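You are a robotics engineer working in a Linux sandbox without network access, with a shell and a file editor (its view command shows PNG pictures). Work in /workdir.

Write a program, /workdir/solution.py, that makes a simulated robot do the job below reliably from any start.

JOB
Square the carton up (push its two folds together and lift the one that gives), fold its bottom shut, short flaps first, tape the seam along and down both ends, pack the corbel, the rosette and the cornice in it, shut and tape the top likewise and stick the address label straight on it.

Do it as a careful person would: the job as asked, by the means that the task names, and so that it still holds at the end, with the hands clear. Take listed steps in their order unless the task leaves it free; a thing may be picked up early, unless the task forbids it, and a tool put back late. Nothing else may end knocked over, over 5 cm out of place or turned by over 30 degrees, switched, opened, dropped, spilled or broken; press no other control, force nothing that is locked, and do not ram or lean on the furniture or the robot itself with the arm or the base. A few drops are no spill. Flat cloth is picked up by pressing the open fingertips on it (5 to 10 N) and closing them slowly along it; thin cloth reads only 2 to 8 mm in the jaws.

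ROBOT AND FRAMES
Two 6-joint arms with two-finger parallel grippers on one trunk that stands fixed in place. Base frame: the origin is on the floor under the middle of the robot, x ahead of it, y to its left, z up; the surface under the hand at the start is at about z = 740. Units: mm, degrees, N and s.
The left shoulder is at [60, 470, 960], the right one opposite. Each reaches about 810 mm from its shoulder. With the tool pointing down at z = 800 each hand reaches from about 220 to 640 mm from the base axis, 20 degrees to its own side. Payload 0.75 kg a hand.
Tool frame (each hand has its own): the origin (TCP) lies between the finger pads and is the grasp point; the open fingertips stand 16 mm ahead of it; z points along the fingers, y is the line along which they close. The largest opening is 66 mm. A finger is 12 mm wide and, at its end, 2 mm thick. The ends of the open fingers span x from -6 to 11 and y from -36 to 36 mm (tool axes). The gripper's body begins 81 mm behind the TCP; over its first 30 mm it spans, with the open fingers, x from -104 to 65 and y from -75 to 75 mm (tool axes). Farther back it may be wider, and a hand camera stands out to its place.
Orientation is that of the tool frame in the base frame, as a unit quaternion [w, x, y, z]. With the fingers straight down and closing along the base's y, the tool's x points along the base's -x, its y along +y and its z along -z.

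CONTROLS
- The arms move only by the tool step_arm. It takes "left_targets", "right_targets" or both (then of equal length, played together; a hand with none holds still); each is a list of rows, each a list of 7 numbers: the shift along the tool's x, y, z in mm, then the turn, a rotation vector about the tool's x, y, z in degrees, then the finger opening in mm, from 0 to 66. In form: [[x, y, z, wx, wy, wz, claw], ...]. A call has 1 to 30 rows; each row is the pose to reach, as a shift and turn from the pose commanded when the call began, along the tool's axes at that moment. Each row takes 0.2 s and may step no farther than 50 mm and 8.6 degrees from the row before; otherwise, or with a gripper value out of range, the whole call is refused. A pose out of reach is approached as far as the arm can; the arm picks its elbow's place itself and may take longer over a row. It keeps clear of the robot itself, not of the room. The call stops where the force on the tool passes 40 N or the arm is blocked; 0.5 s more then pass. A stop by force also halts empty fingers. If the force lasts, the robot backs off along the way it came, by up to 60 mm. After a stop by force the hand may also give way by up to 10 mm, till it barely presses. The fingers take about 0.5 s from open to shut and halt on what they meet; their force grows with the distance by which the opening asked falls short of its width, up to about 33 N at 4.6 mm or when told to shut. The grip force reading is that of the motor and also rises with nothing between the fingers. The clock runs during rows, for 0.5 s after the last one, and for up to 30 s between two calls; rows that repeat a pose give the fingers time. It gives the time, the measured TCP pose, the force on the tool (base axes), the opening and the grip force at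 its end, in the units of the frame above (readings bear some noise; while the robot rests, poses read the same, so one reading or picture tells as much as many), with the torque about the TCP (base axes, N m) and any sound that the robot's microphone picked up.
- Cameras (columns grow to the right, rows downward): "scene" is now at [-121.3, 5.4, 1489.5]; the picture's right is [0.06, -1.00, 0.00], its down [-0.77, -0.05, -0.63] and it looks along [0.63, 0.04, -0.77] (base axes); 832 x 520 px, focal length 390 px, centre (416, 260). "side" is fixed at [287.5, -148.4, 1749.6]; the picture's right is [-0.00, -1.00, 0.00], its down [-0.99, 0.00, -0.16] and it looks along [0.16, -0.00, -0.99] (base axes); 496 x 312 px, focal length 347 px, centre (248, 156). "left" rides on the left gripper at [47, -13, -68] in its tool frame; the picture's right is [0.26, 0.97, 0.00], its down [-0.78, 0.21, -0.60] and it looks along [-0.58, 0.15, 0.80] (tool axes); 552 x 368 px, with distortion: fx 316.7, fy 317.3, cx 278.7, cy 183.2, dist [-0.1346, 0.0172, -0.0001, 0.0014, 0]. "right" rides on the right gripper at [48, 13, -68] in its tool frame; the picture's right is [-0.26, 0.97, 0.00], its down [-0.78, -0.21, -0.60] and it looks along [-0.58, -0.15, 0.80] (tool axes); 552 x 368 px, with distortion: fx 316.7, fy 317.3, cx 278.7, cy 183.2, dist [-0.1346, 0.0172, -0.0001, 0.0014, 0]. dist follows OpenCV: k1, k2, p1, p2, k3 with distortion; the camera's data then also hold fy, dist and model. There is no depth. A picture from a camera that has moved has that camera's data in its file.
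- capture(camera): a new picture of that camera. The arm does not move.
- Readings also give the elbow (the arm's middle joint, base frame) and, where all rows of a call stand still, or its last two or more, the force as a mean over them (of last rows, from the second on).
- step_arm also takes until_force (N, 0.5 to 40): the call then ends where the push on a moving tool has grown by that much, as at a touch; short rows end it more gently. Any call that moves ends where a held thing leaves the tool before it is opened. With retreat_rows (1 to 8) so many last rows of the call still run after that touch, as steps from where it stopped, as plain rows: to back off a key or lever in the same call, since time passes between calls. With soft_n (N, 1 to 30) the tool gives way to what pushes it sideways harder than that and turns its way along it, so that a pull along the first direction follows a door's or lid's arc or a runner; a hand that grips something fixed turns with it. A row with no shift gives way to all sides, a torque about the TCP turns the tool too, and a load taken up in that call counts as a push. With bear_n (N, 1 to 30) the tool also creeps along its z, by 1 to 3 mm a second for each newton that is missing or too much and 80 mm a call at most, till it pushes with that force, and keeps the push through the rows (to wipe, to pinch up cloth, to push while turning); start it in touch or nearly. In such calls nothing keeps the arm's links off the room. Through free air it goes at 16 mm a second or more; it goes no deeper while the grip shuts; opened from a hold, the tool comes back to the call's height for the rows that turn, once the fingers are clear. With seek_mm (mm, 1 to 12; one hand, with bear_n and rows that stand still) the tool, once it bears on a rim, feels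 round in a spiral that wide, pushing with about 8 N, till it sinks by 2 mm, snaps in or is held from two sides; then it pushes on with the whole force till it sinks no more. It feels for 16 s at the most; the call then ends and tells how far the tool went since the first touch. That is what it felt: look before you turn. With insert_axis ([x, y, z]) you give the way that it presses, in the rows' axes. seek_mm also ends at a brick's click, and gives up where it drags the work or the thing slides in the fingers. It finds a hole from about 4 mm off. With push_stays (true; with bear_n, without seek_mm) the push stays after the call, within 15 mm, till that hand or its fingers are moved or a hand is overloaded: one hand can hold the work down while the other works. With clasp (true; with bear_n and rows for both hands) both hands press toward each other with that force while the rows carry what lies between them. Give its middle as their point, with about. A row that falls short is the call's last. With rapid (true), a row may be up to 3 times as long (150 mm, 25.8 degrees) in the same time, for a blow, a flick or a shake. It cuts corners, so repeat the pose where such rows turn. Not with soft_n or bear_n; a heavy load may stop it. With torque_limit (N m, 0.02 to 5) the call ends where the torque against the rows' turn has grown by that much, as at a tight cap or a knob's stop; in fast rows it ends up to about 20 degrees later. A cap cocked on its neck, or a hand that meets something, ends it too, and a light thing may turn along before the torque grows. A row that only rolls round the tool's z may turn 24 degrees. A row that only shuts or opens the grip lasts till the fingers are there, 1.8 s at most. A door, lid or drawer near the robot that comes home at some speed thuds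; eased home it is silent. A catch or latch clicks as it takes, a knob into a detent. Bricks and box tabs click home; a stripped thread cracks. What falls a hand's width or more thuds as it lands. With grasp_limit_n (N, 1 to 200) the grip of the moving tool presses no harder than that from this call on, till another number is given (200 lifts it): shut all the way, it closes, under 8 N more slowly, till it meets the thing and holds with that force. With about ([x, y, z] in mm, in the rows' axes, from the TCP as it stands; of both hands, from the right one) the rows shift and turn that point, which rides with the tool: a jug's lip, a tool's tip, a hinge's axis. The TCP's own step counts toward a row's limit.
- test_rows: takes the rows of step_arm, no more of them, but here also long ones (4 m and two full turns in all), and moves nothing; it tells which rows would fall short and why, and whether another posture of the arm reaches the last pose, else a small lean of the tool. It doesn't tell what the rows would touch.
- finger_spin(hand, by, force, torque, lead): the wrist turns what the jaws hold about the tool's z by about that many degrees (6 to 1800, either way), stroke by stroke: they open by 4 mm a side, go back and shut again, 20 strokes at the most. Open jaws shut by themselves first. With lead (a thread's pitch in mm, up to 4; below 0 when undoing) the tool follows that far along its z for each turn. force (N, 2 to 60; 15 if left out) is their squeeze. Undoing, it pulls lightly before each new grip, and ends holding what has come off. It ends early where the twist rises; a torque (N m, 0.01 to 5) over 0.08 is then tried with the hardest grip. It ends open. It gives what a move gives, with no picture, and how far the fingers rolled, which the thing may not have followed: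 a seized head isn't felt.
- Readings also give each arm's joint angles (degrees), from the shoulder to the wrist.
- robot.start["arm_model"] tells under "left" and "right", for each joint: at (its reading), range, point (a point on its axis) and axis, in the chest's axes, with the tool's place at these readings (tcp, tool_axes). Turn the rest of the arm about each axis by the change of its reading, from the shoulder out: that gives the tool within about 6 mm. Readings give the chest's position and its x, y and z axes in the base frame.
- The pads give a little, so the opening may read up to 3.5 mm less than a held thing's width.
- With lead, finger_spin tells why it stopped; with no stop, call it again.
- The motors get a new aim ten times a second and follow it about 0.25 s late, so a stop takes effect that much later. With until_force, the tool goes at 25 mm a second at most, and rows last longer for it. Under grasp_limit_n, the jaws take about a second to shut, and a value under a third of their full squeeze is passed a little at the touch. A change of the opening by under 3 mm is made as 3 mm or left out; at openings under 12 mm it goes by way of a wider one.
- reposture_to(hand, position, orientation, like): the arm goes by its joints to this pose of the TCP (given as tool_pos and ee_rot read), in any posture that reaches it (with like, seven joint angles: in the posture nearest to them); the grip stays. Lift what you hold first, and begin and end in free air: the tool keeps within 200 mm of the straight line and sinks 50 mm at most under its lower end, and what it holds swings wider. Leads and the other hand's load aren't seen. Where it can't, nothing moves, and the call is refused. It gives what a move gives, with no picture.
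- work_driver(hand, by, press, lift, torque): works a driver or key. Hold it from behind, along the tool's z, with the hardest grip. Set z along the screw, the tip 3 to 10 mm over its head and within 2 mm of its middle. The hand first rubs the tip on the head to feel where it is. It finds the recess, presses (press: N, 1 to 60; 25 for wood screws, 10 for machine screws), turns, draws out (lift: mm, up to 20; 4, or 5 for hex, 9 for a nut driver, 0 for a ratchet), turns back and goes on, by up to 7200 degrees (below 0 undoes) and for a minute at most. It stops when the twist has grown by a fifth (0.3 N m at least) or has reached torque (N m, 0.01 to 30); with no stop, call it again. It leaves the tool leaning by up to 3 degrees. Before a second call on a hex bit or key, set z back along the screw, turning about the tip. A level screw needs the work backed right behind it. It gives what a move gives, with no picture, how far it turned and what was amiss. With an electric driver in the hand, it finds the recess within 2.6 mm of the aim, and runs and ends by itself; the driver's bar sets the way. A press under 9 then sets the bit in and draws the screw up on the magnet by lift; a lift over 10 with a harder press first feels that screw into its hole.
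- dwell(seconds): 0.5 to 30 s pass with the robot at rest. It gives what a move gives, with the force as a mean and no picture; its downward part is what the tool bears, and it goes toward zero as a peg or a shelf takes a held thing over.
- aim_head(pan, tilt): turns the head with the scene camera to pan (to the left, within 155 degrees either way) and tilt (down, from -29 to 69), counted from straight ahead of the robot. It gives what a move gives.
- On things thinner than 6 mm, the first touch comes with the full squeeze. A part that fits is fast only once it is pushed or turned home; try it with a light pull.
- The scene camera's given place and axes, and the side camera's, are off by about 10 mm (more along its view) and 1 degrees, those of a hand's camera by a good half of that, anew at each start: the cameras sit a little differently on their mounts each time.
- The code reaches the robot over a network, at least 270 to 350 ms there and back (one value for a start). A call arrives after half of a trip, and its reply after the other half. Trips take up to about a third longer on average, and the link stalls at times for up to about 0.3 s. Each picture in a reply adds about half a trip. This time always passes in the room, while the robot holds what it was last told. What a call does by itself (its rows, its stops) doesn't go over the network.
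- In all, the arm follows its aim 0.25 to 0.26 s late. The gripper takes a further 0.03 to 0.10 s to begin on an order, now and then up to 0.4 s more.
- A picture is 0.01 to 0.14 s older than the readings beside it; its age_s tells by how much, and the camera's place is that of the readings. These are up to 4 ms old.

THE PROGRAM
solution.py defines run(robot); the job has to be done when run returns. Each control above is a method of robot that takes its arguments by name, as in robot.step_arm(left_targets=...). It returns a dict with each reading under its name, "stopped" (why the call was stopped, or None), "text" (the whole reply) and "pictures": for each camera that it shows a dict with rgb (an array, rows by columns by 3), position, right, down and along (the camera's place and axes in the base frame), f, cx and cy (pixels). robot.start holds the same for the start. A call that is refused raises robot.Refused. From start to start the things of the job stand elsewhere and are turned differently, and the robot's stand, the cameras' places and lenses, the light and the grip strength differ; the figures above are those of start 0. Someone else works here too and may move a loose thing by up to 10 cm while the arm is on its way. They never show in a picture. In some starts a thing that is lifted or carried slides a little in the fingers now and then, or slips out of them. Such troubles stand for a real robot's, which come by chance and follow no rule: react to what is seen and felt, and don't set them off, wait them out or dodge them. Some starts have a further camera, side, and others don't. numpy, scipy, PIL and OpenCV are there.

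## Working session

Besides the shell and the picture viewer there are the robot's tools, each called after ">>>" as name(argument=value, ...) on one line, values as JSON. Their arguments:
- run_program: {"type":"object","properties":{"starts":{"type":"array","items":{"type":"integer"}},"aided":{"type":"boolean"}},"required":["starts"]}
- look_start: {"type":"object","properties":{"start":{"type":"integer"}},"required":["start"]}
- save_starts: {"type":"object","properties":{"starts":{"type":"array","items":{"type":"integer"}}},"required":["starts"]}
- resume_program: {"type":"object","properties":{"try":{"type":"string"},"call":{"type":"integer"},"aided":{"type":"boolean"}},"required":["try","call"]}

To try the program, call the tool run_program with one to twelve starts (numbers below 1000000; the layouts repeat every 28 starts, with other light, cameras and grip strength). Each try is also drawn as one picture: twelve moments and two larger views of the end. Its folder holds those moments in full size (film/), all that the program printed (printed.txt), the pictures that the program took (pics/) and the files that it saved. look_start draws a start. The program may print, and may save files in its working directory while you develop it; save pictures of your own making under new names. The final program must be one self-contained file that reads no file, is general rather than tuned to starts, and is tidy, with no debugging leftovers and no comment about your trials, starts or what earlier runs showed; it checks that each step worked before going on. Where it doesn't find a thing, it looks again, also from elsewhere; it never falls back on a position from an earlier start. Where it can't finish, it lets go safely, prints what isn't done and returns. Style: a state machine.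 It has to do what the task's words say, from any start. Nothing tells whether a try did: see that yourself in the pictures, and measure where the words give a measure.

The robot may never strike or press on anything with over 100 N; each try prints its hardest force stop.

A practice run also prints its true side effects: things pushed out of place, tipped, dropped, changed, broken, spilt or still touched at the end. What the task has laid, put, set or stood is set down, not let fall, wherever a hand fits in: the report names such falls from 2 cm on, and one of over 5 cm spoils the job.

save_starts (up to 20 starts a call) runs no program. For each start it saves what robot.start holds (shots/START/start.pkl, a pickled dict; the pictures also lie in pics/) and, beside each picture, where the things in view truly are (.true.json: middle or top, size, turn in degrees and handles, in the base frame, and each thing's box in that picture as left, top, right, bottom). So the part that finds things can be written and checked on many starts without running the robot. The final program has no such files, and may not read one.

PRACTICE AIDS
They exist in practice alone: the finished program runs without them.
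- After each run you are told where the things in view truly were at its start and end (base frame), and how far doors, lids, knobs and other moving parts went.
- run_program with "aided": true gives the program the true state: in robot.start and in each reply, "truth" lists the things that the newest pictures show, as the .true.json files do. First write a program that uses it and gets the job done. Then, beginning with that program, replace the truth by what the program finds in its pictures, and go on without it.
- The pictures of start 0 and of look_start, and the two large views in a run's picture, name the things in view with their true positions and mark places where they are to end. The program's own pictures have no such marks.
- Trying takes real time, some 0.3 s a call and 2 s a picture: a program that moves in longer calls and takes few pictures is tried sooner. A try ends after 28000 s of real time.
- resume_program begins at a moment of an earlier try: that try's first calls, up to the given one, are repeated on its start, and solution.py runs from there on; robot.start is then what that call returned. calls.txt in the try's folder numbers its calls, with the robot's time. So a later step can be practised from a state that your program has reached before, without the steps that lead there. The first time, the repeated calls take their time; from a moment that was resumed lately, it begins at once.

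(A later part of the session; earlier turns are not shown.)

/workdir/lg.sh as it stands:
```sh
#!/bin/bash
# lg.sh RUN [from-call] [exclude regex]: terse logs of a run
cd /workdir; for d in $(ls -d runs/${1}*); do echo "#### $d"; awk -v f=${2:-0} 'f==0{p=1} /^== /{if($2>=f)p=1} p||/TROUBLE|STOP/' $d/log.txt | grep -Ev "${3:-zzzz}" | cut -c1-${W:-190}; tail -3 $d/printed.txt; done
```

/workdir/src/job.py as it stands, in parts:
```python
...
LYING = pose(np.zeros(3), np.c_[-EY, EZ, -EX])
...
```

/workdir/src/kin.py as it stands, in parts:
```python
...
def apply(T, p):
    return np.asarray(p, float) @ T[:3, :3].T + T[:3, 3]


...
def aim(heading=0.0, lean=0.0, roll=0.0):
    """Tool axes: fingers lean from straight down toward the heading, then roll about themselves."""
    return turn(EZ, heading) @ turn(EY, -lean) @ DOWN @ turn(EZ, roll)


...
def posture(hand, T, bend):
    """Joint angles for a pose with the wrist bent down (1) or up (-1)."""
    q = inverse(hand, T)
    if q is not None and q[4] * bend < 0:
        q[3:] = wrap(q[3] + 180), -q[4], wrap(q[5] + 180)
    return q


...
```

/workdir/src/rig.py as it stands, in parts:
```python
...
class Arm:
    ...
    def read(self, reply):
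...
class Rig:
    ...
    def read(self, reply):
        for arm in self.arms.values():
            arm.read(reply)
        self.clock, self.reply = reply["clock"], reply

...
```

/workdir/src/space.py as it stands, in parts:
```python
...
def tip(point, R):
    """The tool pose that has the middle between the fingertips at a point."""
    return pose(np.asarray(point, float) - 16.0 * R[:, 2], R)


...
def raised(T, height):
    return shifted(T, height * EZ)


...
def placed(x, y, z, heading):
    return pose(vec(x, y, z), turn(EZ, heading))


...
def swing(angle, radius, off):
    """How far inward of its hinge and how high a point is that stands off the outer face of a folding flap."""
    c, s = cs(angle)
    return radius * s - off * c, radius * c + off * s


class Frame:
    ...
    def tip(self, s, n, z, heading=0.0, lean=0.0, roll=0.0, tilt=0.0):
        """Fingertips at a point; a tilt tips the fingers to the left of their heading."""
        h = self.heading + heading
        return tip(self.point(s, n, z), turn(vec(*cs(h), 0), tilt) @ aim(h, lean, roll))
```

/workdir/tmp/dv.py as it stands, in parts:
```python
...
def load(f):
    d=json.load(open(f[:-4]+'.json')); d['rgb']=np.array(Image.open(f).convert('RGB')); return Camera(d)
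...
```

```bash
cd /workdir && cat tmp/run041.py tmp/run043.py tmp/run046.py; awk '/^def run\(/{p=1} p' runs/045_start15/solution.py; sed -n 1,226p src/fit.py
```

```text
def run(robot):
    rig,x=resume(robot,'039','side'); L,R=rig.left,rig.right
    dry=type(robot).__name__=='Fake'; K,h=stood2(rig); G=[x['G']]; Z=175; say(K[:3,3],h)
    def kv(*a): return K[:3,:3]@vec(*a)
    def gun(take=False):
        if dry: return
        Gw,e=gun_true(rig,R.at@inv(G[0])); g=inv(Gw)@R.at; k=inv(K)@Gw
        say('   roller',k[:3,3],'read',(inv(K)@R.at@inv(G[0]))[:3,3],'psi',round(math.degrees(math.atan2(k[0,0],-k[2,0]))),'axis',k[:3,2].round(2).tolist(),'slip',rotvec(G[0][:3,:3].T@g[:3,:3]),'op',R.opening,'M',(K[:3,:3].T@R.moment).round(2).tolist())
    def gp(s,z,psi,n=0):
        c,sn=cs(psi); a=vec(sn,0,-c); b=vec(c,0,sn)
        return K@pose(vec(s,n,z),np.c_[a,b,np.cross(a,b)])@G[0]
    L.push=vec(0,0,-15); rig.move(L.want,hold=1)
    rig.move(right=gp(-90,Z+13,35,5),speed=50); show(rig,'top',('scene',)); gun()
    R.push=kv(0,0,-3); rig.move(right=gp(-125,Z+13,48,5),speed=40); show(rig,'off',('scene',)); gun()
    R.push=kv(0,0,0); rig.move(right=gp(-130,Z-5,56),speed=60); show(rig,'by',('scene',)); gun()
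    R.push=kv(10,0,0); rig.move(right=gp(-121,Z-5,56),speed=60,hold=1); show(rig,'wall',('scene',)); gun()
    for z in (25,45,62):
        rig.move(right=gp(-121,Z-z,56),speed=30); show(rig,'down',('scene',)); gun()
    R.push=kv(0,0,0); rig.move(right=gp(-135,Z-60,45),speed=60); rig.move(right=gp(-170,Z+10,20),speed=60); show(rig,'up',('scene',)); gun()
    rig.move(right=gp(-140,Z+110,0),speed=60); show(rig,'cut',('scene',)); gun()
    rig.go(right=gp(100,Z+110,-20)); show(rig,'away',('scene',)); gun()
    mark(rig,'taped',K=K,h=h,G=G[0],T=x['T'])
def run(robot):
    rig,x=resume(robot,'041','taped'); L,R=rig.left,rig.right
    dry=type(robot).__name__=='Fake'; K,h=stood2(rig); G=x['G']; T=x['T']; Z=175; say(K[:3,3],h)
    def kv(*a): return K[:3,:3]@vec(*a)
    L.push=vec(0,0,0); rig.move(shifted(L.want,vec(0,0,100)),speed=100)
    R.point=np.zeros(3)
    Gw=T@inv(pose(vec(-192,32,-5),aim(180,0,0))); a=Gw[:3,0]
    def arc(d):
        c,s=cs(d); v=vec(-210,33,18); p=vec(13,0,-29)+vec(v[0]*c+v[2]*s,v[1],-v[0]*s+v[2]*c)
        return Gw@pose(p,aim(180,0,0))
    rig.go(right=rig.by_joints('right',shifted(arc(48),vec(0,0,50))))
    rig.move(right=[arc(d) for d in (48,40,30,22,15)],speed=70)
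    R.load=0; rig.move(right=[arc(7),arc(0.5)],speed=50); rig.fingers('right',56); rig.go(right=shifted(R.want,vec(0,0,120)),grips={'right':56}); show(rig,'back'); say(rig.robot.truth['red tape gun'])
    def hands(c,h,lean,roll=0,half=108):
        F=pose(c,turn(EZ,h)); half+=5*cs(lean)[0]
        return tip(apply(F,vec(-half,0,0)),aim(h,lean,roll)), tip(apply(F,vec(half,0,0)),aim(h+180,lean,-roll))
    c=K[:3,3]+vec(0,0,115)
    A,B=hands(c+vec(0,0,150),h,35,0,135)
    rig.go(rig.by_joints('left',A),rig.by_joints('right',B),grips={'left':30,'right':30})
    rig.go(*hands(c,h,35,0,128)); show(rig,'by',('scene','left','right'))
    mark(rig,'by',K=K,h=h)
    def carry(path,F=7,speed=80):
        P=[hands(*p) for p in path]; d=turn(EZ,path[-1][1])[:,0]
        L.push,R.push=F*d,-F*d
        return rig.move([p[0] for p in P],[p[1] for p in P],speed=speed)
    carry([(c,h,35)],speed=30); show(rig,'clasp')
    top=vec(390,-110,950)
    carry([(c+vec(0,0,40),h,35)]); show(rig,'lift')
    c1=c+vec(0,0,40)
    for u in (0.5,1): carry([(c1+(top-c1)*w,h+(-90-h)*w,35) for w in np.linspace(u-0.4,u,5)]); show(rig,'yaw')
    carry([(top,-90,l) for l in (45,55,65,75,90)]); show(rig,'level')
    for u in (90,180): carry([(top,-90,90,-r) for r in np.linspace(u-80,u,9)],speed=130); show(rig,'roll')
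    carry([(top,-90,l,-180) for l in (80,70,55)]); show(rig,'tilt')
    low=vec(390,-110,802)
    carry([(low,-90,55,-180)]); show(rig,'down')
    L.push=R.push=vec(0,0,0); rig.move(*hands(low,-90,55,-180,135),speed=60); show(rig,'free')
    rig.go(*hands(low+vec(0,0,130),-90,55,-180,150)); show(rig,'up')
    mark(rig,'upright')
def run(robot):
    rig,x=resume(robot,'045','level'); L,R=rig.left,rig.right
    dry=type(robot).__name__=='Fake'; K,h=stood2(rig)
    def hands(c,h,lean,roll=0,half=108,ll=None):
        F=pose(c,turn(EZ,h)); half+=5*cs(lean)[0]
        return tip(apply(F,vec(-half,0,0)),aim(h,ll or lean,roll)), tip(apply(F,vec(half,0,0)),aim(h+180,lean,-roll))
    def carry(path,F=8,speed=80,**k):
        P=[hands(*p) for p in path]; d=turn(EZ,path[-1][1])[:,0]
        L.push,R.push=F*d,-F*d
        return rig.move([p[0] for p in P],[p[1] for p in P],speed=speed,**k)
    c=K[:3,3]+vec(0,0,115)
    rig.go(*zip(*[hands(c+vec(0,0,15),h,80,r,135) for r in (0,-45,-90,-135,-180)]))
    rig.go(*hands(c,h,80,-180,125)); show(rig,'by',('scene','left','right'))
    carry([(c,h,80,-180)],speed=30); show(rig,'clasp')
    top=vec(400,-120,925)
    carry([(c+vec(0,0,30),h,80,-180)]); show(rig,'lift')
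    carry([(top,-90,90,-180)]); show(rig,'top')
    for u in (-120,-60,0): carry([(top,-90,90,r) for r in np.linspace(u-50,u,6)],speed=130); show(rig,'roll')
    carry([(top,-90,l,0) for l in (80,70)]); show(rig,'tilt')
    low=vec(400,-120,799)
    carry([(low+vec(0,0,15),-90,70,0)]); show(rig,'low')
    carry([(low,-90,70,0)],speed=30); show(rig,'down')
    L.push=R.push=vec(0,0,0); rig.move(*hands(low+vec(0,0,5),-90,70,0,130),speed=60); show(rig,'free')
    rig.go(*hands(low+vec(0,0,150),-90,60,0,160)); show(rig,'up')
    mark(rig,'upright')
def run(robot):
    rig,x=resume(robot,'043','by'); L,R=rig.left,rig.right
    dry=type(robot).__name__=='Fake'; K,h=stood2(rig)
    def hands(c,h,lean,roll=0,half=108,ll=None):
        F=pose(c,turn(EZ,h)); half+=5*cs(lean)[0]
        return tip(apply(F,vec(-half,0,0)),aim(h,ll or lean,roll)), tip(apply(F,vec(half,0,0)),aim(h+180,lean,-roll))
    def carry(path,F=7,speed=80,**k):
        P=[hands(*p) for p in path]; d=turn(EZ,path[-1][1])[:,0]
        L.push,R.push=F*d,-F*d
        return rig.move([p[0] for p in P],[p[1] for p in P],speed=speed,**k)
    c=K[:3,3]+vec(0,0,110)
    rig.go(*hands(c,h,35,0,125),grips={'left':66,'right':66})
    carry([(c,h,35)],10,speed=30); show(rig,'clasp')
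    carry([(c+vec(0,0,45),h,35)],10,speed=180)
    for i in range(3): show(rig,f'up {rig.clock}')
    L.push=R.push=vec(0,0,0); rig.move(*hands(c+vec(0,0,20),h,35,0,125)); rig.go(*hands(c,h,35,0,125))
    carry([(c,h,35)],5,speed=30)
    end=vec(390,-160,850)
    for u in (0.33,0.67,1): carry([(c+(end-c)*w,h+(-90-h)*w,35) for w in np.linspace(u-0.25,u,4)],5,speed=60); show(rig,'yaw')
    L.push=R.push=vec(0,0,0); rig.move(*hands(end,-90,35,0,125)); show(rig,'free')
    c,h=end,-90
    if not dry: K,h=stood2(rig); c=K[:3,3]+vec(0,0,110); say(c,h)
    rig.go(*zip(*[hands(c,h,l,0,128) for l in (50,65,80,90)])); show(rig,'level',('scene','left','right')); mark(rig,'level')
    for lean,F in ((90,8),(70,8)):
        carry([(c,h,lean)],F,speed=30); show(rig,'clasp')
        carry([(c+vec(0,0,30),h,lean)],F,speed=150)
        for i in range(3): show(rig,f'up {rig.clock}')
        carry([(c,h,lean)],F,speed=50)
        L.push=R.push=vec(0,0,0); rig.move(*hands(c,h,lean,0,125)); rig.go(*hands(c,h,70,0,125))


class Solid:
    """A convex body between two polygons with the same number of corners."""

    def __init__(self, base, top):
        self.base, self.top = np.array(base, float), np.array(top, float)
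        k = len(self.base)
        i, j = np.arange(k), (np.arange(k) + 1) % k
        self.corners = P = np.vstack([self.base, self.top])
        normals = np.vstack([np.cross(P[k + j] - P[i], P[k + i] - P[j])]
                            + [np.cross(Q[i], Q[j]).sum(0) for Q in (self.base - P[0], self.top - P[k])])
        anchors = P[np.r_[i, 0, k]]
        outward = np.sign(((anchors - P.mean(0)) * normals).sum(1))
        self.normals = normals * (outward / np.linalg.norm(normals, axis=1))[:, None]
        self.offsets = (self.normals * anchors).sum(1)
        self.edges = np.vstack([np.c_[i, j, i, 0 * i + k], np.c_[k + i, k + j, i, 0 * i + k + 1], np.c_[j, k + j, i, j]])

    def moved(self, T):
        return Solid(apply(T, self.base), apply(T, self.top))

    def holds(self, points):
        return (points @ self.normals.T < self.offsets).all(1)

    def hit(self, eye, rays):
        """At which multiple of each ray it enters the body; infinite where it misses."""
        slope = rays @ self.normals.T
        t = (self.offsets - self.normals @ eye) / np.where(np.abs(slope) < 1e-9, 1e-9, slope)
        enter, leave = np.where(slope < 0, t, 0).max(1), np.where(slope < 0, np.inf, t).min(1)
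        return np.where(enter < leave, enter, np.inf)


def block(x, y, z):
    return Solid(*[[(x[0], y[0], h), (x[1], y[0], h), (x[1], y[1], h), (x[0], y[1], h)] for h in z])


def drum(x, y, radius, z, sides=20):
    return Solid(*[[(x + radius * cs(a)[0], y + radius * cs(a)[1], h) for a in np.arange(sides) * 360 / sides] for h in z])


def rod(a, b, radius):
    z = unit(b - a)
    x = unit(np.cross(z, (0.01, 0.02, 1.0)))
    return drum(0, 0, radius, (-radius / 2, np.linalg.norm(b - a) + radius / 2), 6).moved(pose(a, np.c_[x, np.cross(z, x), z]))


def nearest(solids, eye, rays):
    return np.min([s.hit(eye, rays) for s in solids] + [np.full(len(rays), np.inf)], axis=0)


class Shape:
    """Solids, and the mix of the logarithms of red, green and blue in which they stand out.

    inner weighs the edges inside the outline, doubt those on it where the colours step the wrong way.
    """

    def __init__(self, solids, paint, inner=0.5, doubt=0.0):
        self.solids, self.paint, self.inner, self.doubt = solids, np.float32(paint), inner, doubt

    def at(self, T):
        return [s.moved(T) for s in self.solids]


class Outline:
    """Points on the edges of a shape that a camera sees, with how they move as the shape does."""

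    def __init__(self, camera, shape, T, blockers=(), spacing=4.0, most=450):
        eye = apply(inv(T), camera.T[:3, 3])
        pixel = max(np.linalg.norm(s.corners.mean(0) - eye) for s in shape.solids) / camera.f[0]
        points, along, outward, creased = [], [], [], []
        for s in shape.solids:
            facing = s.normals @ eye > s.offsets
            for a, b, f, g in s.edges:
                crease = facing[f] and facing[g] and s.normals[f] @ s.normals[g] < 0.6
                d = s.corners[b] - s.corners[a]
                n = round(np.linalg.norm(d) / (spacing * pixel))
                if n and (facing[f] != facing[g] or crease):
                    side = unit(np.cross(d, s.corners[a] - eye))
                    line = s.corners[a] + np.outer((np.arange(n) + 0.5) / n, d)
                    lean = (s.normals[f] - s.normals[g]) * 0.8
                    points.append(line)
                    creased.append(crease & ~np.any([o.holds(line + k * lean) for o in shape.solids for k in (-1, 1)], 0))
                    along += [unit(d)] * n
                    outward += [side * np.sign(side @ (s.corners[a] - s.corners.mean(0)))] * n
        P, along, outward, creased = np.vstack(points), np.array(along), np.array(outward), np.concatenate(creased)
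        rays = P - eye
        far = np.linalg.norm(rays, axis=1)
        seen = (nearest(shape.solids, eye, rays) > 1 - 0.8 / far) & (apply(inv(camera.T) @ T, P)[:, 2] > 25)
        seen &= nearest(blockers, camera.T[:3, 3], rays @ T[:3, :3].T) > 1
        close = nearest(shape.solids, eye, rays + outward * (far * 0.3 / camera.f[0])[:, None])
        beyond = nearest(shape.solids, eye, rays + outward * (far * 3.0 / camera.f[0])[:, None])
        outer = np.isinf(close) & np.isinf(beyond)
        clear = np.minimum(np.abs(close - 1), np.abs(beyond - 1)) * far > 6
        seen &= outer | ((shape.inner > 0) & (clear | creased))
        keep = np.flatnonzero(seen)
        keep = keep[::max(1, math.ceil(len(keep) / most))]
        self.camera, self.local, self.outer = camera, P[keep], outer[keep]
        self.along, self.outward = along[keep], outward[keep]
        self.weight = np.where(self.outer, 1.0, shape.inner)
        self.place(T)

    def place(self, T):
        P = apply(T, self.local)
        self.pixels = self.camera.project(P)
        flow = np.stack([self.camera.project(P + e) - self.pixels for e in np.eye(3)], -1)
        tangent, out = [np.einsum("nij,nj->ni", flow, v @ T[:3, :3].T) for v in (self.along, self.outward)]
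        self.tangent = tangent / (np.linalg.norm(tangent, axis=1)[:, None] + 1e-9)
        normal = self.tangent[:, ::-1] * (1, -1)
        self.normal = normal * np.sign((normal * out).sum(1))[:, None]
        self.flow = np.concatenate([flow, np.radians(np.cross((P - T[:3, 3])[:, None], flow))], -1)


class View:
    """A picture made ready for finding edges in it, with the parts masked that the robot hides."""

    TURNS = 16

    def __init__(self, camera, hiding=()):
        self.camera, self.soft = camera, 0.03 if camera.dist.any() else 0.045
        self.log = cv2.GaussianBlur(np.log(camera.rgb.astype(np.float32) + 12), (0, 0), 0.8)
        self.grey = self.log @ np.float32([0.33, 0.34, 0.33])
        h, w = self.grey.shape
        grid = np.stack(np.meshgrid(np.arange(1.5, w, 4), np.arange(1.5, h, 4)), -1)
        free = np.isinf(nearest(hiding, camera.T[:3, 3], camera.rays(grid))).reshape(grid.shape[:2])
        free = cv2.resize(free.astype(np.uint8), (w, h), interpolation=cv2.INTER_NEAREST)
        self.free = cv2.erode(free, np.ones((5, 5), np.uint8), borderValue=0).astype(np.float32)
        self.maps = {}

    @staticmethod
    def at(image, pixels):
        uv = pixels.astype(np.float32)
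        return cv2.remap(image, uv[..., 0], uv[..., 1], cv2.INTER_LINEAR)

    def responses(self, paint, reach):
        """For each direction of an outer, then of an inner edge: how near such an edge each pixel is."""
        key = (paint.tobytes(), reach)
        if key not in self.maps:
            if any(k[0] != key[0] for k in self.maps):
                self.maps.clear()
            layers, hidden = [], np.uint8(self.free == 0)
            for image, signed in ((self.log @ paint, True), (self.grey, False)):
                size, angle = cv2.cartToPolar(*(cv2.Sobel(image, cv2.CV_32F, *d, scale=-0.125) for d in ((1, 0), (0, 1))))
                strength = np.uint8(255 * size ** 2 / (size ** 2 + self.soft ** 2) * self.free)
                angle = np.uint8(angle * (255.9 / math.tau))
                for k in range(self.TURNS if signed else self.TURNS // 2):
                    cosine = np.cos((np.arange(256) / 256 - k / self.TURNS) * math.tau)
                    table = np.uint8(255 * np.clip((cosine if signed else np.abs(cosine)) * 6 - 4.7, 0, 1))
                    r = cv2.multiply(strength, cv2.LUT(angle, table), scale=1 / 255)
                    r = cv2.blur(cv2.dilate(r, np.ones((reach, reach), np.uint8)), (reach, reach))
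                    layers.append(cv2.copyTo(hidden * np.uint8(76), hidden, r))
            self.maps[key] = np.array(layers)
        return self.maps[key]

    def scores(self, outline, paint, twists, reach):
        maps = self.responses(paint, reach)
        some = slice(None, None, max(1, len(outline.local) // 110))
        normal, weight = outline.normal[some], outline.weight[some]
        layer = np.rint(np.arctan2(normal[:, 1], normal[:, 0]) / math.tau * self.TURNS).astype(int) % self.TURNS
        layer = np.where(outline.outer[some], layer, self.TURNS + layer % (self.TURNS // 2))
        u, v = [np.clip(outline.pixels[some, i] + 0.5 + twists @ outline.flow[some, i].T, 0, maps.shape[2 - i] - 1).astype(int)
                for i in (0, 1)]
        return maps[layer, v, u] @ weight / (255 * weight.sum())

    def edges(self, outline, shape, reach):
        """The offset of the best edge along each point's normal, its strength, and whether the point shows."""
        steps = np.arange(-reach - 3, reach + 3.1, 0.5)
        line = outline.pixels[:, None] + outline.normal[:, None] * steps[:, None]
        profile = sum(self.at(self.log, line + k * outline.tangent[:, None]) for k in (-1.5, 0, 1.5)) / 3
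        slope = np.linalg.norm(profile[:, 2:] - profile[:, :-2], axis=2)[:, 3:-3] / math.sqrt(3)
        step = (profile[:, :-8] - profile[:, 8:]) @ shape.paint
        gate = np.where(outline.outer[:, None], np.clip(step / 0.12, shape.doubt, 1), 1.0)
        peak = (slope[:, 1:-1] >= slope[:, :-2]) & (slope[:, 1:-1] > slope[:, 2:])
        strength = (gate * slope ** 2 / (slope ** 2 + self.soft ** 2))[:, 1:-1] * peak
        rows = np.arange(len(slope))
        k = np.argmax(strength * np.exp(-(steps[5:-5] / reach) ** 2), axis=1)
        a, b, c = (slope[rows, k + i] for i in range(3))
        offset = steps[5 + k] + 0.25 * np.clip((a - c) / np.minimum(a - 2 * b + c, -1e-6), -1, 1)
        shows = self.at(self.free, outline.pixels[:, None])[:, 0] > 0.5
        return offset, strength[rows, k] * shows, shows


class Fit:
    """Where a shape appears in a view, given a guess and the covariance of the twist by which that is off."""

    def __init__(self, view, shape, guess, spread, blockers=(), draws=3000):
        self.view, self.shape, self.guess, self.spread = view, shape, guess, spread
        self.twist, self.known, self.quality, self.count, self.score = np.zeros(6), np.zeros((6, 6)), 0.0, 0.0, 0.0
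        for width, share in ((1.3, 1.0), (0.5, 0.4)):
            self.outline = Outline(view.camera, shape, nudged(guess, self.twist), blockers)
            if len(self.outline.local) > 5:
                starts = self.search(int(draws * share), width) + [self.twist]
                self.score, self.twist, self.known, self.quality, self.count = max(map(self.refine, starts), key=lambda r: r[0])
        self.T = nudged(guess, self.twist)

    def search(self, draws, width):
        """A few different twists that lay the outline on edges of the picture."""
        rng, root = np.random.default_rng(0), np.linalg.cholesky(self.spread)
        z, z0 = rng.normal(size=(draws, 6)) * width, np.linalg.solve(root, self.twist)
        for reach, jitter in ((7, 0.3), (5, 0.15), (3, 0.0)):
            score = self.view.scores(self.outline, self.shape.paint, z @ root.T, reach) - 0.004 * ((z + z0) ** 2).sum(1)
            z = z[np.argsort(-score)[:max(1, draws // 40)]]
            if jitter:
                z = np.vstack([z] + [z + rng.normal(size=z.shape) * jitter * width * f for f in np.linspace(0.2, 1, 20)])
        starts = []
        for twist in z @ root.T + self.twist:
            if len(starts) < 2 and all(np.abs(self.outline.flow @ (twist - t)).mean() > 3 for t in starts):
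                starts.append(twist)
        return starts

    def refine(self, twist):
        o, prior = self.outline, np.linalg.inv(self.spread)
        for reach in (6, 4, 3, 2):
            o.place(nudged(self.guess, twist))
            offset, strength, shows = self.view.edges(o, self.shape, reach)
            J, change = np.einsum("ni,nij->nj", o.normal, o.flow), np.zeros(6)
            for scale in (0.6, 0.4, 0.3):
                miss = offset - J @ change
                w = o.weight * strength / (1 + (miss / (scale * reach)) ** 2) ** 2
                w *= min(1.0, 40.0 / (w.sum() + 1e-6))
                known = J.T @ (J * w[:, None])
                change = np.linalg.solve(known + prior, J.T @ (w * offset) - prior @ twist)
            twist = twist + change
        found = (o.weight * strength * np.exp(-((offset - J @ change) / 1.3) ** 2)).sum()
        shown = (o.weight * shows).sum()
        score = (found + 0.3 * (o.weight.sum() - shown)) / o.weight.sum() - 0.004 * twist @ prior @ twist
        return score, twist, known, found / max(shown, 1.0), found
```

```bash
cd /workdir && W=230 ./lg.sh 051_start17 133 'bear' | tail -30; grep bear runs/051_start17/log.txt | head -2
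```

```text
#### runs/051_start17
== 133 t290 square_up
  136 l carton ok q0.70 n41 at(444 -96 740) h1 tw(3 -8 11 -2 0 0) err(2 3 0) -0
  141 r carton ok q0.67 n139 at(444 -95 740) h0 tw(-1 1 -5 -2 2 -1) err(2 4 0) -1
  touch 147 left True at-T (2 0 2) tip (444 98 745) bias (0 4 -1 2 -2 -4) F (-10 11 15)
  touch 150 right True at-T (-2 -1 -1) tip (443 -290 746) bias (-1 -2 0 0 -2 5) F (-11 -6 16)
  163 s carton ok q0.72 n128 at(452 -22 817) h-90 tw(-1 -3 2 0 0 0) err(3 6 -2) -1 c(449 -28 742) y-89.0 t0 L=90 b[0 0 0? 0] t[0 -0 1? 0] 
== 164 t346 wedge
    175 left hand out of reach, approached as far as the arm can: row 13 (row 13: the arm can't take that pose from this posture; short by 8.0 mm and 3.0 degrees) wedge:310 rest:60
TROUBLE Trouble('a move was stopped: out of reach') wedge:310 rest:60 transit:0 go:-362
bias scene [  3.1  -3.6 -17.2  -0.   -0.3  -0.3] left [ 0.7  0.4  3.4  0.4 -2.4 -4.1] right [-1.1 -0.2 -0.4 -0.7 -1.2  4.7] cpu 18
   bear clock: 119.5 | left_tool_pos: [537.5, 79.1, 784.5] | left_ee_rot: [0.278, 0.284, 0.911, -0.108] | left_ft_force: [10.2, -9.1, 9.6] | left_moment: [0.01, 0.08, 0.04] | left_opening: 0.0 | left_grasp_force: 24.5 | left_joint angles: [39.5, 46.6, 0.0, 78.8, -1.5, 20.0, 6.0] | left_elbow: [260.0, 305.1, 1123.0] | right_tool_pos: [330.6, -491.3, 1047.6] | right_ee_rot: [0.084, 0.041, 0.995, 0.015] | right_ft_force: [0.0, -0.6, -0.2] | right_moment: [-0.03, 0.01, 0.02] | right_opening: 65.9 | right_grasp_force: 0.0 | right_joint angles: [-6.2, -22.8, 0.0, 115.7, 2.4, 77.5, -1.9] | right_elbow: [-0.8, -463.0, 1260.0] | left joints al
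   bear clock: 149.4 | left_tool_pos: [532.5, 133.7, 786.5] | left_ee_rot: [0.121, 0.31, 0.941, -0.057] | left_ft_force: [8.8, -11.4, 10.0] | left_moment: [0.17, 0.07, -0.08] | left_opening: 0.0 | left_grasp_force: 25.9 | left_joint angles: [34.7, 47.6, 0.0, 70.1, 3.1, 47.1, -3.7] | left_elbow: [274.9, 321.0, 1118.0] | right_tool_pos: [330.6, -491.3, 1047.6] | right_ee_rot: [0.084, 0.04, 0.996, 0.015] | right_ft_force: [0.8, 0.1, 0.7] | right_moment: [0.01, 0.0, 0.0] | right_opening: 65.9 | right_grasp_force: 0.1 | right_joint angles: [-6.2, -22.8, 0.0, 115.7, 2.4, 77.5, -1.9] | right_elbow: [-0.8, -463.0, 1260.0] | left joints allow 
```

```bash
cd /workdir && ls runs/051_start17 | head -5; ls runs/051_start17 | wc -l; sed -n '170,180p' runs/051_start17/calls.txt | cut -c1-300; cat runs/051_start17/printed.txt | tail; tail -c 1500 runs/051_start17/log.txt | head -3; df -h /workdir | tail -1; du -sh runs
```

```text
calls.txt
eye_0004.pkl
eye_0007.pkl
eye_0011.pkl
eye_0013.pkl
66
170 359.5 s step_arm
171 359.9 s capture
172 364.0 s step_arm
173 368.0 s step_arm
174 371.3 s step_arm
175 375.1 s step_arm
_tool_pos: [447.1, -205.8, 770.8] | right_ee_rot: [0.107, -0.269, 0.956, 0.034] | right_ft_force: [-10.9, -10.8, 11.2] | right_moment: [0.18, 0.05, 0.05] | right_opening: 29.4 | right_grasp_force: 0.1 | right_joint angles: [34.4, 33.0, 0.0, 102.4, -0.4, 31.7, 3.2] | right_elbow: [236.2, -348.7, 1179.0] | left joints
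== 128 t276 lay_out
  132 s carton ok q0.91 n129 at(444 -95 740) h1 tw(4 -10 0 0 0 1) err(34 85 0) -9?
/dev/vda        252G  2.5G   79G   3% /
849M	runs
```

```bash
cd /workdir && W=200 ./lg.sh 051_start25 0 'bear' | head -60
```

```text
#### runs/051_start25
  4 s carton ok q0.92 n179 at(382 -215 740) h0 tw(4 -2 -6 0 0 0)
  4 s gun ok q0.74 n65 at(533 -564 769) h2 tw(-1 0 1 0 0 0) err(-7 2 0) -0
  4 s cornice ok q0.85 n55 at(500 124 740) h42 tw(0 0 0 0 0 0) err(-9 1 0) 0
  4 s rosette ok q0.86 n26 at(605 -45 740) h-16 tw(0 0 0 0 0 -3) err(-10 2 0) 2
  4 s corbel ok q0.94 n37 at(233 5 740) h-2 tw(1 0 0 0 0 0) err(-9 1 0) 0
  4 s label ok q0.96 n52 at(574 -363 815) h-90 tw(-1 0 1 0 0 0) err(-11 2 0) 0
  6 l carton ok q0.81 n125 at(384 -215 740) h-0 tw(-6 -2 -7 1 0 -3) err(-6 0 0) -0
  6 l gun ok q0.66 n44 at(532 -564 769) h2 tw(-4 -1 1 0 0 -1) err(-8 2 0) -0
  6 l cornice ok q0.70 n58 at(505 125 740) h42 tw(2 0 -2 0 0 0) err(-4 2 0) -0
  6 l rosette NO q0.00 n0 at(609 -46 740) h-17 tw(0 0 0 0 0 0) err(-6 1 0) 1
  6 l corbel ok q0.82 n33 at(238 6 740) h-2 tw(2 1 -1 0 0 -1) err(-4 2 0) -0
  6 l label ok q0.81 n58 at(575 -363 815) h-90 tw(0 2 -2 0 0 0) err(-10 2 0) -0
  9 r carton ok q0.83 n166 at(388 -215 740) h0 tw(12 -23 -11 -7 -1 3) err(-2 0 0) 0
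  9 r gun ok q0.77 n28 at(538 -562 769) h2 tw(2 1 -3 0 0 0) err(-2 3 0) -0?
  9 r cornice ok q0.79 n47 at(506 125 740) h42 tw(-5 2 1 0 0 1) err(-3 2 0) 0
  9 r rosette ok q0.81 n34 at(611 -45 740) h-17 tw(1 -1 -1 0 0 -1) err(-4 2 0) 1
  9 r corbel ok q0.91 n44 at(240 4 740) h-2 tw(0 0 0 0 0 0) err(-2 0 0) -0
  9 r label NO q0.00 n0 at(580 -362 815) h-90 tw(0 0 0 0 0 0) err(-5 3 0) 0
  11 s carton ok q0.92 n178 at(389 -216 740) h0 tw(0 1 -1 0 0 0) err(-1 -1 0) 0
  11 s gun ok q0.74 n65 at(539 -563 769) h2 tw(0 0 1 0 0 0) err(-1 3 0) 0
  11 s cornice ok q0.86 n56 at(506 125 740) h42 tw(1 -1 0 0 0 0) err(-3 2 0) 0
  11 s rosette ok q0.86 n26 at(611 -45 740) h-17 tw(0 0 0 0 0 0) err(-4 2 0) 1
  11 s corbel ok q0.94 n41 at(240 4 740) h-2 tw(0 0 0 0 0 0) err(-2 0 0) -0
  11 s label ok q0.97 n52 at(581 -362 815) h-90 tw(0 -1 1 0 0 0) err(-4 3 0) 0
== 12 t32 clear_table
  take corbel left end 180 shift 0 askew 0 lean 14 tilt 0
  17 l corbel ok q0.55 n83 at(239 5 740) h-2 tw(-5 2 3 0 1 -1) err(-3 1 0) -0
  21 l corbel ok q0.61 n112 at(239 5 740) h-3 tw(-2 1 1 0 2 0) err(-3 1 0) -1
  opening 39.4
  35 l corbel ok q0.76 n100 at(1 -134 833) h90 tw(1 -7 -2 -1 0 0) err(5 2 0) -1
== 36 t74 clear_table
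  take cornice left end 0 shift 0 askew 0 lean 14 tilt 0
  39 l cornice NO q0.09 n19 at(505 126 740) h42 tw(5 -25 1 0 0 -2) err(-67 43 0) -9
  43 s cornice ok q0.85 n56 at(574 82 740) h51 tw(0 0 0 0 0 0) err(-4 3 0) 1
  opening 66.0
== 44 t93 clear_table
  47 r rosette ok q0.80 n102 at(610 -42 740) h-17 tw(-2 9 -5 1 0 0) err(-5 5 0) 1
  58 r rosette ok q0.82 n103 at(611 -97 739) h-16 tw(12 14 -5 1 1 1) err(-9 14 -1) 2
== 59 t121 clear_table
  take rosette right end 90 shift -10 askew 0 lean 32 tilt -6
  62 r rosette ok q0.87 n102 at(609 -98 739) h-16 tw(-5 -1 -3 1 0 0) err(-11 13 -1) 2
  65 r rosette ok q0.85 n126 at(609 -99 739) h-16 tw(0 -2 -3 1 1 0) err(-11 12 -1) 2
  opening 52.6
  84 r rosette ok q0.71 n78 at(54 7 833) h2 tw(-1 11 3 1 -1 2) err(5 -4 0) 2
== 85 t162 clear_table
  89 l cornice ok q0.54 n102 at(578 82 740) h51 tw(9 -3 -2 0 -1 0) err(0 3 0) 1
  98 l cornice NO q0.29 n41 at(544 141 740) h51 tw(33 -44 -3 0 0 -8) err(-22 39 0) 8
  101 s cornice ok q0.62 n40 at(570 100 740) h40 tw(-1 -1 0 0 0 0) err(4 -2 0) -3
== 102 t198 clear_table
  take cornice left end 0 shift 0 askew -14 lean 20 tilt -6
  105 l cornice NO q0.37 n90 at(570 100 740) h40 tw(-1 5 2 -1 0 3) err(4 -2 0) -3
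  108 s cornice ok q0.63 n40 at(571 99 740) h41 tw(0 -1 0 0 0 1) err(5 -3 0) -2
  opening 66.0
== 109 t216 clear_table
  take cornice left end 0 shift -18 askew -14 lean 20 tilt -6
  112 l cornice NO q0.46 n118 at(571 99 740) h41 tw(-2 6 2 -2 -1 2) err(5 -3 0) -2
  115 s cornice ok q0.62 n39 at(570 100 740) h40 tw(-1 0 0 0 0 0) err(4 -2 0) -3
  opening 66.0
== 116 t232 clear_table
```

```bash
cd /workdir && cat > tmp/lib.py <<'E'
exec(''.join(open(f'/workdir/src/{n}.py').read() for n in 'kin cam space fit shapes rig eyes ways job'.split()))
np.set_printoptions(precision=0, suppress=True, linewidth=200)
E
cat > tmp/w1.py <<'E'
exec(open('/workdir/tmp/lib.py').read())
for cx,cy in ((452,-22),(380,-50),(440,-10)):
  place=raised(placed(cx,cy,740,-90),76.5)@LYING
  for h0,h1,lean in ((-55,-25,72),(-25,-10,72),(-30,-15,65),(-20,-5,65),(-90,-85,65),(-25,-15,55)):
    out=[]
    for a in (0,45,90):
        d,z=swing(a,55,3)
        T=tip(apply(place,(d-106.5,10,44+z)),aim(h0+(h1-h0)*a/90,lean))
        out.append(posture('left',T,1)[3:])
    print(cx,cy,h0,h1,lean,*out)
E
python3 tmp/w1.py
```

```text
452 -22 -55 -25 72 [ 140.   38. -155.] [-177.   39.  178.] [-135.   41.  152.]
452 -22 -25 -10 72 [-149.   37.  160.] [-128.   44.  150.] [-108.   49.  136.]
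452 -22 -30 -15 65 [-155.   25.  162.] [-130.   33.  147.] [-106.   39.  131.]
452 -22 -20 -5 65 [-128.   30.  143.] [-110.   39.  135.] [-91.  48. 123.]
452 -22 -90 -85 65 [  78.   60. -113.] [  86.   54. -122.] [  91.   48. -123.]
452 -22 -25 -15 55 [-108.   15.  119.] [-99.  24. 118.] [-84.  32. 109.]
380 -50 -55 -25 72 [ 157.   42. -167.] [-163.   44.  171.] [-124.   47.  149.]
380 -50 -25 -10 72 [-138.   44.  157.] [-119.   50.  148.] [-100.   56.  135.]
380 -50 -30 -15 65 [-142.   32.  156.] [-120.   39.  145.] [-99.  46. 131.]
380 -50 -20 -5 65 [-120.   37.  143.] [-103.   46.  135.] [-86.  55. 124.]
380 -50 -90 -85 65 [  88.   53. -125.] [  97.   49. -132.] [ 105.   43. -134.]
380 -50 -25 -15 55 [-107.   23.  125.] [-96.  31. 122.] [-81.  39. 113.]
440 -10 -55 -25 72 [ 142.   41. -157.] [-177.   41.  178.] [-136.   43.  155.]
440 -10 -25 -10 72 [-151.   39.  163.] [-130.   46.  153.] [-109.   51.  139.]
440 -10 -30 -15 65 [-157.   28.  164.] [-132.   34.  150.] [-108.   40.  135.]
440 -10 -20 -5 65 [-131.   32.  147.] [-112.   40.  139.] [-93.  48. 126.]
440 -10 -90 -85 65 [  79.   60. -117.] [  87.   54. -125.] [  94.   48. -126.]
440 -10 -25 -15 55 [-116.   16.  128.] [-104.   25.  124.] [-87.  33. 114.]
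```

```bash
cd /workdir && grep -h -i 'heard' runs/04[1-6]*/log.txt | cut -c1-160 | head -12; grep -h -i 'roller\|^#' runs/041*/log.txt | cut -c1-200 | head -30; ls runs/041*/ | head -30; python3 - <<'E'
import pickle,glob
f=sorted(glob.glob('/workdir/runs/051_start17/eye_*.pkl'))[-1]
t=pickle.load(open(f,'rb'))[3]
for k,v in t.items(): print(k, {a:b for a,b in v.items() if a not in('name','box')} if 'flap' not in k and 'wall' not in k else '')
E
```

```text
    239 heard: rip, rip, rip, rip
    245 heard: rip
    247 heard: rip
    249 heard: rip
    254 heard: snap
#240 top: c[433, -74, 864] y138.0 t90 L=88? B=92 R=88 b[94 91 90 90 ] t[0? -0 -1 2 ]  | l e[-2 -2  5] F[-6  6 36] r e[ -5  -1 -11] F[  0 -10   1]
   roller [-86.1  -4.6 185.7] read [-94.5  -3.6 177.2] psi 38 axis [-0.03, -1.0, 0.02] slip [-3.8 -0.8  0.6] op 22.6 M [0.03, -0.43, 0.2]
#242 off: c[433, -74, 864] y138.0 t90 L=88? B=92 R=88 b[94 91 90 90 ] t[0? -0 -1 2 ]  | l e[-2 -2  5] F[-6  6 37] r e[ -7  -2 -10] F[  2 -14  -7]
   roller [-141.9   -5.1  175.3] read [-136.7   -3.3  172.9] psi 44 axis [-0.05, -1.0, 0.0] slip [-0.1 -1.2 -2.4] op 21.6 M [0.06, 0.51, 0.2]
#244 by: c[433, -74, 864] y138.0 t90 L=88? B=92 R=88 b[94 91 90 90 ] t[0? -0 -1 2 ]  | l e[-2 -3  5] F[-5  4 37] r e[-4 -1  1] F[  2 -14  -6]
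   roller [-142.    -4.1  167.1] read [-136.9   -1.9  165.5] psi 52 axis [-0.03, -1.0, -0.02] slip [ 0.4 -1.  -1.8] op 21.6 M [0.01, 0.54, 0.24]
#246 wall: c[433, -74, 864] y138.0 t90 L=88? B=92 R=88 b[94 91 90 90 ] t[0? -0 -1 2 ]  | l e[-2 -3  5] F[-4  4 36] r e[13 -9 -3] F[-5 21 -4]
   roller [-121.7   -2.7  157.4] read [-103.1   -2.5  170.2] psi 50 axis [-0.06, -1.0, -0.02] slip [ 5.1 -0.6 -5.5] op 22.9 M [-0.09, 1.07, -0.07]
#248 down: c[433, -74, 864] y138.0 t90 L=88? B=92 R=88 b[94 91 90 90 ] t[0? -0 -1 2 ]  | l e[-2 -3  5] F[-5  5 36] r e[ 15 -10   2] F[-5  3 -1]
   roller [-122.    -2.9  140.4] read [-101.7   -2.5  155.1] psi 49 axis [-0.06, -1.0, -0.02] slip [ 5.7 -0.6 -5.8] op 22.9 M [-0.14, 0.96, -0.32]
#250 down: c[433, -74, 864] y138.0 t90 L=88? B=92 R=88 b[94 91 90 90 ] t[0? -0 -1 2 ]  | l e[-2 -3  5] F[-3  3 36] r e[ 15 -11   2] F[-4  4  0]
   roller [-122.4   -2.3  118.8] read [-101.2   -3.   133.8] psi 48 axis [-0.08, -1.0, -0.03] slip [ 5.  -0.7 -6.7] op 22.9 M [-0.1, 1.1, -0.31]
#252 down: c[433, -74, 864] y138.0 t90 L=88? B=92 R=88 b[94 91 90 90 ] t[0? -0 -1 2 ]  | l e[-2 -3  5] F[-3  5 37] r e[ 15 -11   1] F[-5  4  0]
   roller [-122.    -2.2  102.4] read [-100.8   -2.5  116.6] psi 49 axis [-0.06, -1.0, -0.02] slip [ 5.6 -0.4 -5.6] op 22.9 M [-0.12, 0.97, -0.27]
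#255 up: c[433, -74, 864] y138.0 t90 L=88? B=92 R=88 b[94 91 90 90 ] t[0? -0 -1 2 ]  | l e[-2 -3  5] F[-3  3 37] r e[-5  0  0] F[-1  4 -8]
   roller [-189.2    1.   185.4] read [-177.1   -2.8  184. ] psi 15 axis [0.03, -1.0, -0.02] slip [ 3.8  1.4 -1.5] op 22.1 M [-0.02, 0.01, -0.15]
#257 cut: c[433, -74, 864] y138.0 t90 L=88? B=92 R=88 b[94 91 90 90 ] t[0? -0 -1 2 ]  | l e[-2 -3  5] F[-1  3 37] r e[-5 -2  2] F[ 2  3 -8]
   roller [-150.4   -4.1  288.3] read [-144.6   -4.6  286.8] psi -3 axis [0.04, -1.0, -0.02] slip [3.4 0.9 0.2] op 21.6 M [0.21, 0.08, 0.02]
#261 away: c[433, -74, 864] y138.0 t90 L=88? B=92 R=88 b[94 91 90 90 ] t[0? -0 -1 2 ]  | l e[-2 -3  5] F[-2  2 37] r e[-1  1  0] F[12  2  4]
   roller [ 93.3   5.7 283.9] read [ 98.4  -0.5 285. ] psi -22 axis [-0.05, -1.0, -0.0] slip [-0.6  1.3 -3. ] op 21.6 M [-0.11, -0.07, 0.07]
calls.txt
film
film.png
jlog.pkl
log.txt
mark_taped.pkl
pics
printed.txt
solution.py
carton {'centre': [449.0, -28.0, 742.0], 'size': [210.0, 96.0, 4.0], 'yaw': -89.0, 'tilt': 0, 'foot_top_z': [740.0, 744.0], 'n': 171}
corbel {'centre': [-7.0, -129.0, 858.0], 'size': [85.0, 48.0, 50.0], 'yaw': 91.0, 'tilt': 0, 'foot_top_z': [833.0, 883.0], 'n': 171}
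carton inside {'top': [407.0, -29.0, 818.0], 'size': [198.0, 138.0], 'yaw': -89.0, 'n': 171}
rosette {'centre': [50.0, -6.0, 844.0], 'size': [52.0, 52.0, 22.0], 'yaw': -179.0, 'tilt': 0, 'foot_top_z': [833.0, 855.0], 'n': 171}
cornice {'centre': [-5.0, 125.0, 850.0], 'size': [110.0, 44.0, 34.0], 'yaw': 91.0, 'tilt': 0, 'foot_top_z': [833.0, 867.0], 'n': 171}
address label {'centre': [627.0, -389.0, 815.0], 'size': [76.0, 114.0, 0.0], 'yaw': -93.0, 'tilt': 0, 'foot_top_z': [814.0, 816.0], 'n': 171}
carton back bottom flap 
carton back wall 
carton front bottom flap 
carton left bottom flap 
carton left wall 
carton back top flap 
carton front top flap 
carton left top flap 
brass wing nut {'centre': [390.0, 228.0, 750.0], 'size': [42.0, 16.0, 20.0], 'yaw': -90.0, 'tilt': 0, 'foot_top_z': [740.0, 760.0], 'n': 171}
red tape gun {'centre': [404.0, -468.0, 769.0], 'size': [307.0, 125.0, 58.0], 'yaw': 8.0, 'tilt': 0, 'foot_top_z': [740.0, 798.0], 'handles': [[314.0, -498.0, 769.0]], 'n': 141}
red pillar {'centre': [405.0, 360.0, 784.0], 'size': [24.0, 24.0, 65.0], 'yaw': -90.0, 'tilt': 0, 'foot_top_z': [752.0, 817.0], 'n': 135}
green pillar {'centre': [405.0, 300.0, 789.0], 'size': [24.0, 24.0, 75.0], 'yaw': -90.0, 'tilt': 0, 'foot_top_z': [752.0, 827.0], 'n': 140}
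cheek block {'centre': [310.0, 298.0, 760.0], 'size': [30.0, 64.0, 40.0], 'yaw': -90.0, 'tilt': 0, 'foot_top_z': [740.0, 780.0], 'n': 136}
mould slipper {'centre': [355.0, 560.0, 800.0], 'size': [280.0, 75.0, 121.0], 'yaw': -90.0, 'tilt': 0, 'foot_top_z': [740.0, 861.0], 'n': 133}
brace {'centre': [541.0, 385.0, 745.0], 'size': [189.0, 24.0, 10.0], 'yaw': -90.0, 'tilt': 0, 'foot_top_z': [740.0, 750.0], 'n': 133}
push knob {'centre': [475.0, 230.0, 763.0], 'size': [38.0, 38.0, 47.0], 'yaw': -90.0, 'tilt': 0, 'foot_top_z': [740.0, 787.0], 'n': 164}
label feeder {'centre': [653.0, -391.0, 777.0], 'size': [120.0, 118.0, 75.0], 'yaw': -93.0, 'tilt': 0, 'foot_top_z': [740.0, 815.0], 'n': 109}
carton leaflet {'centre': [768.0, -81.0, 873.0], 'size': [420.0, 193.0, 265.0], 'yaw': -92.0, 'tilt': 0, 'foot_top_z': [740.0, 1005.0], 'n': 68}
carton right bottom flap 
carton right wall 
carton right top flap 
```

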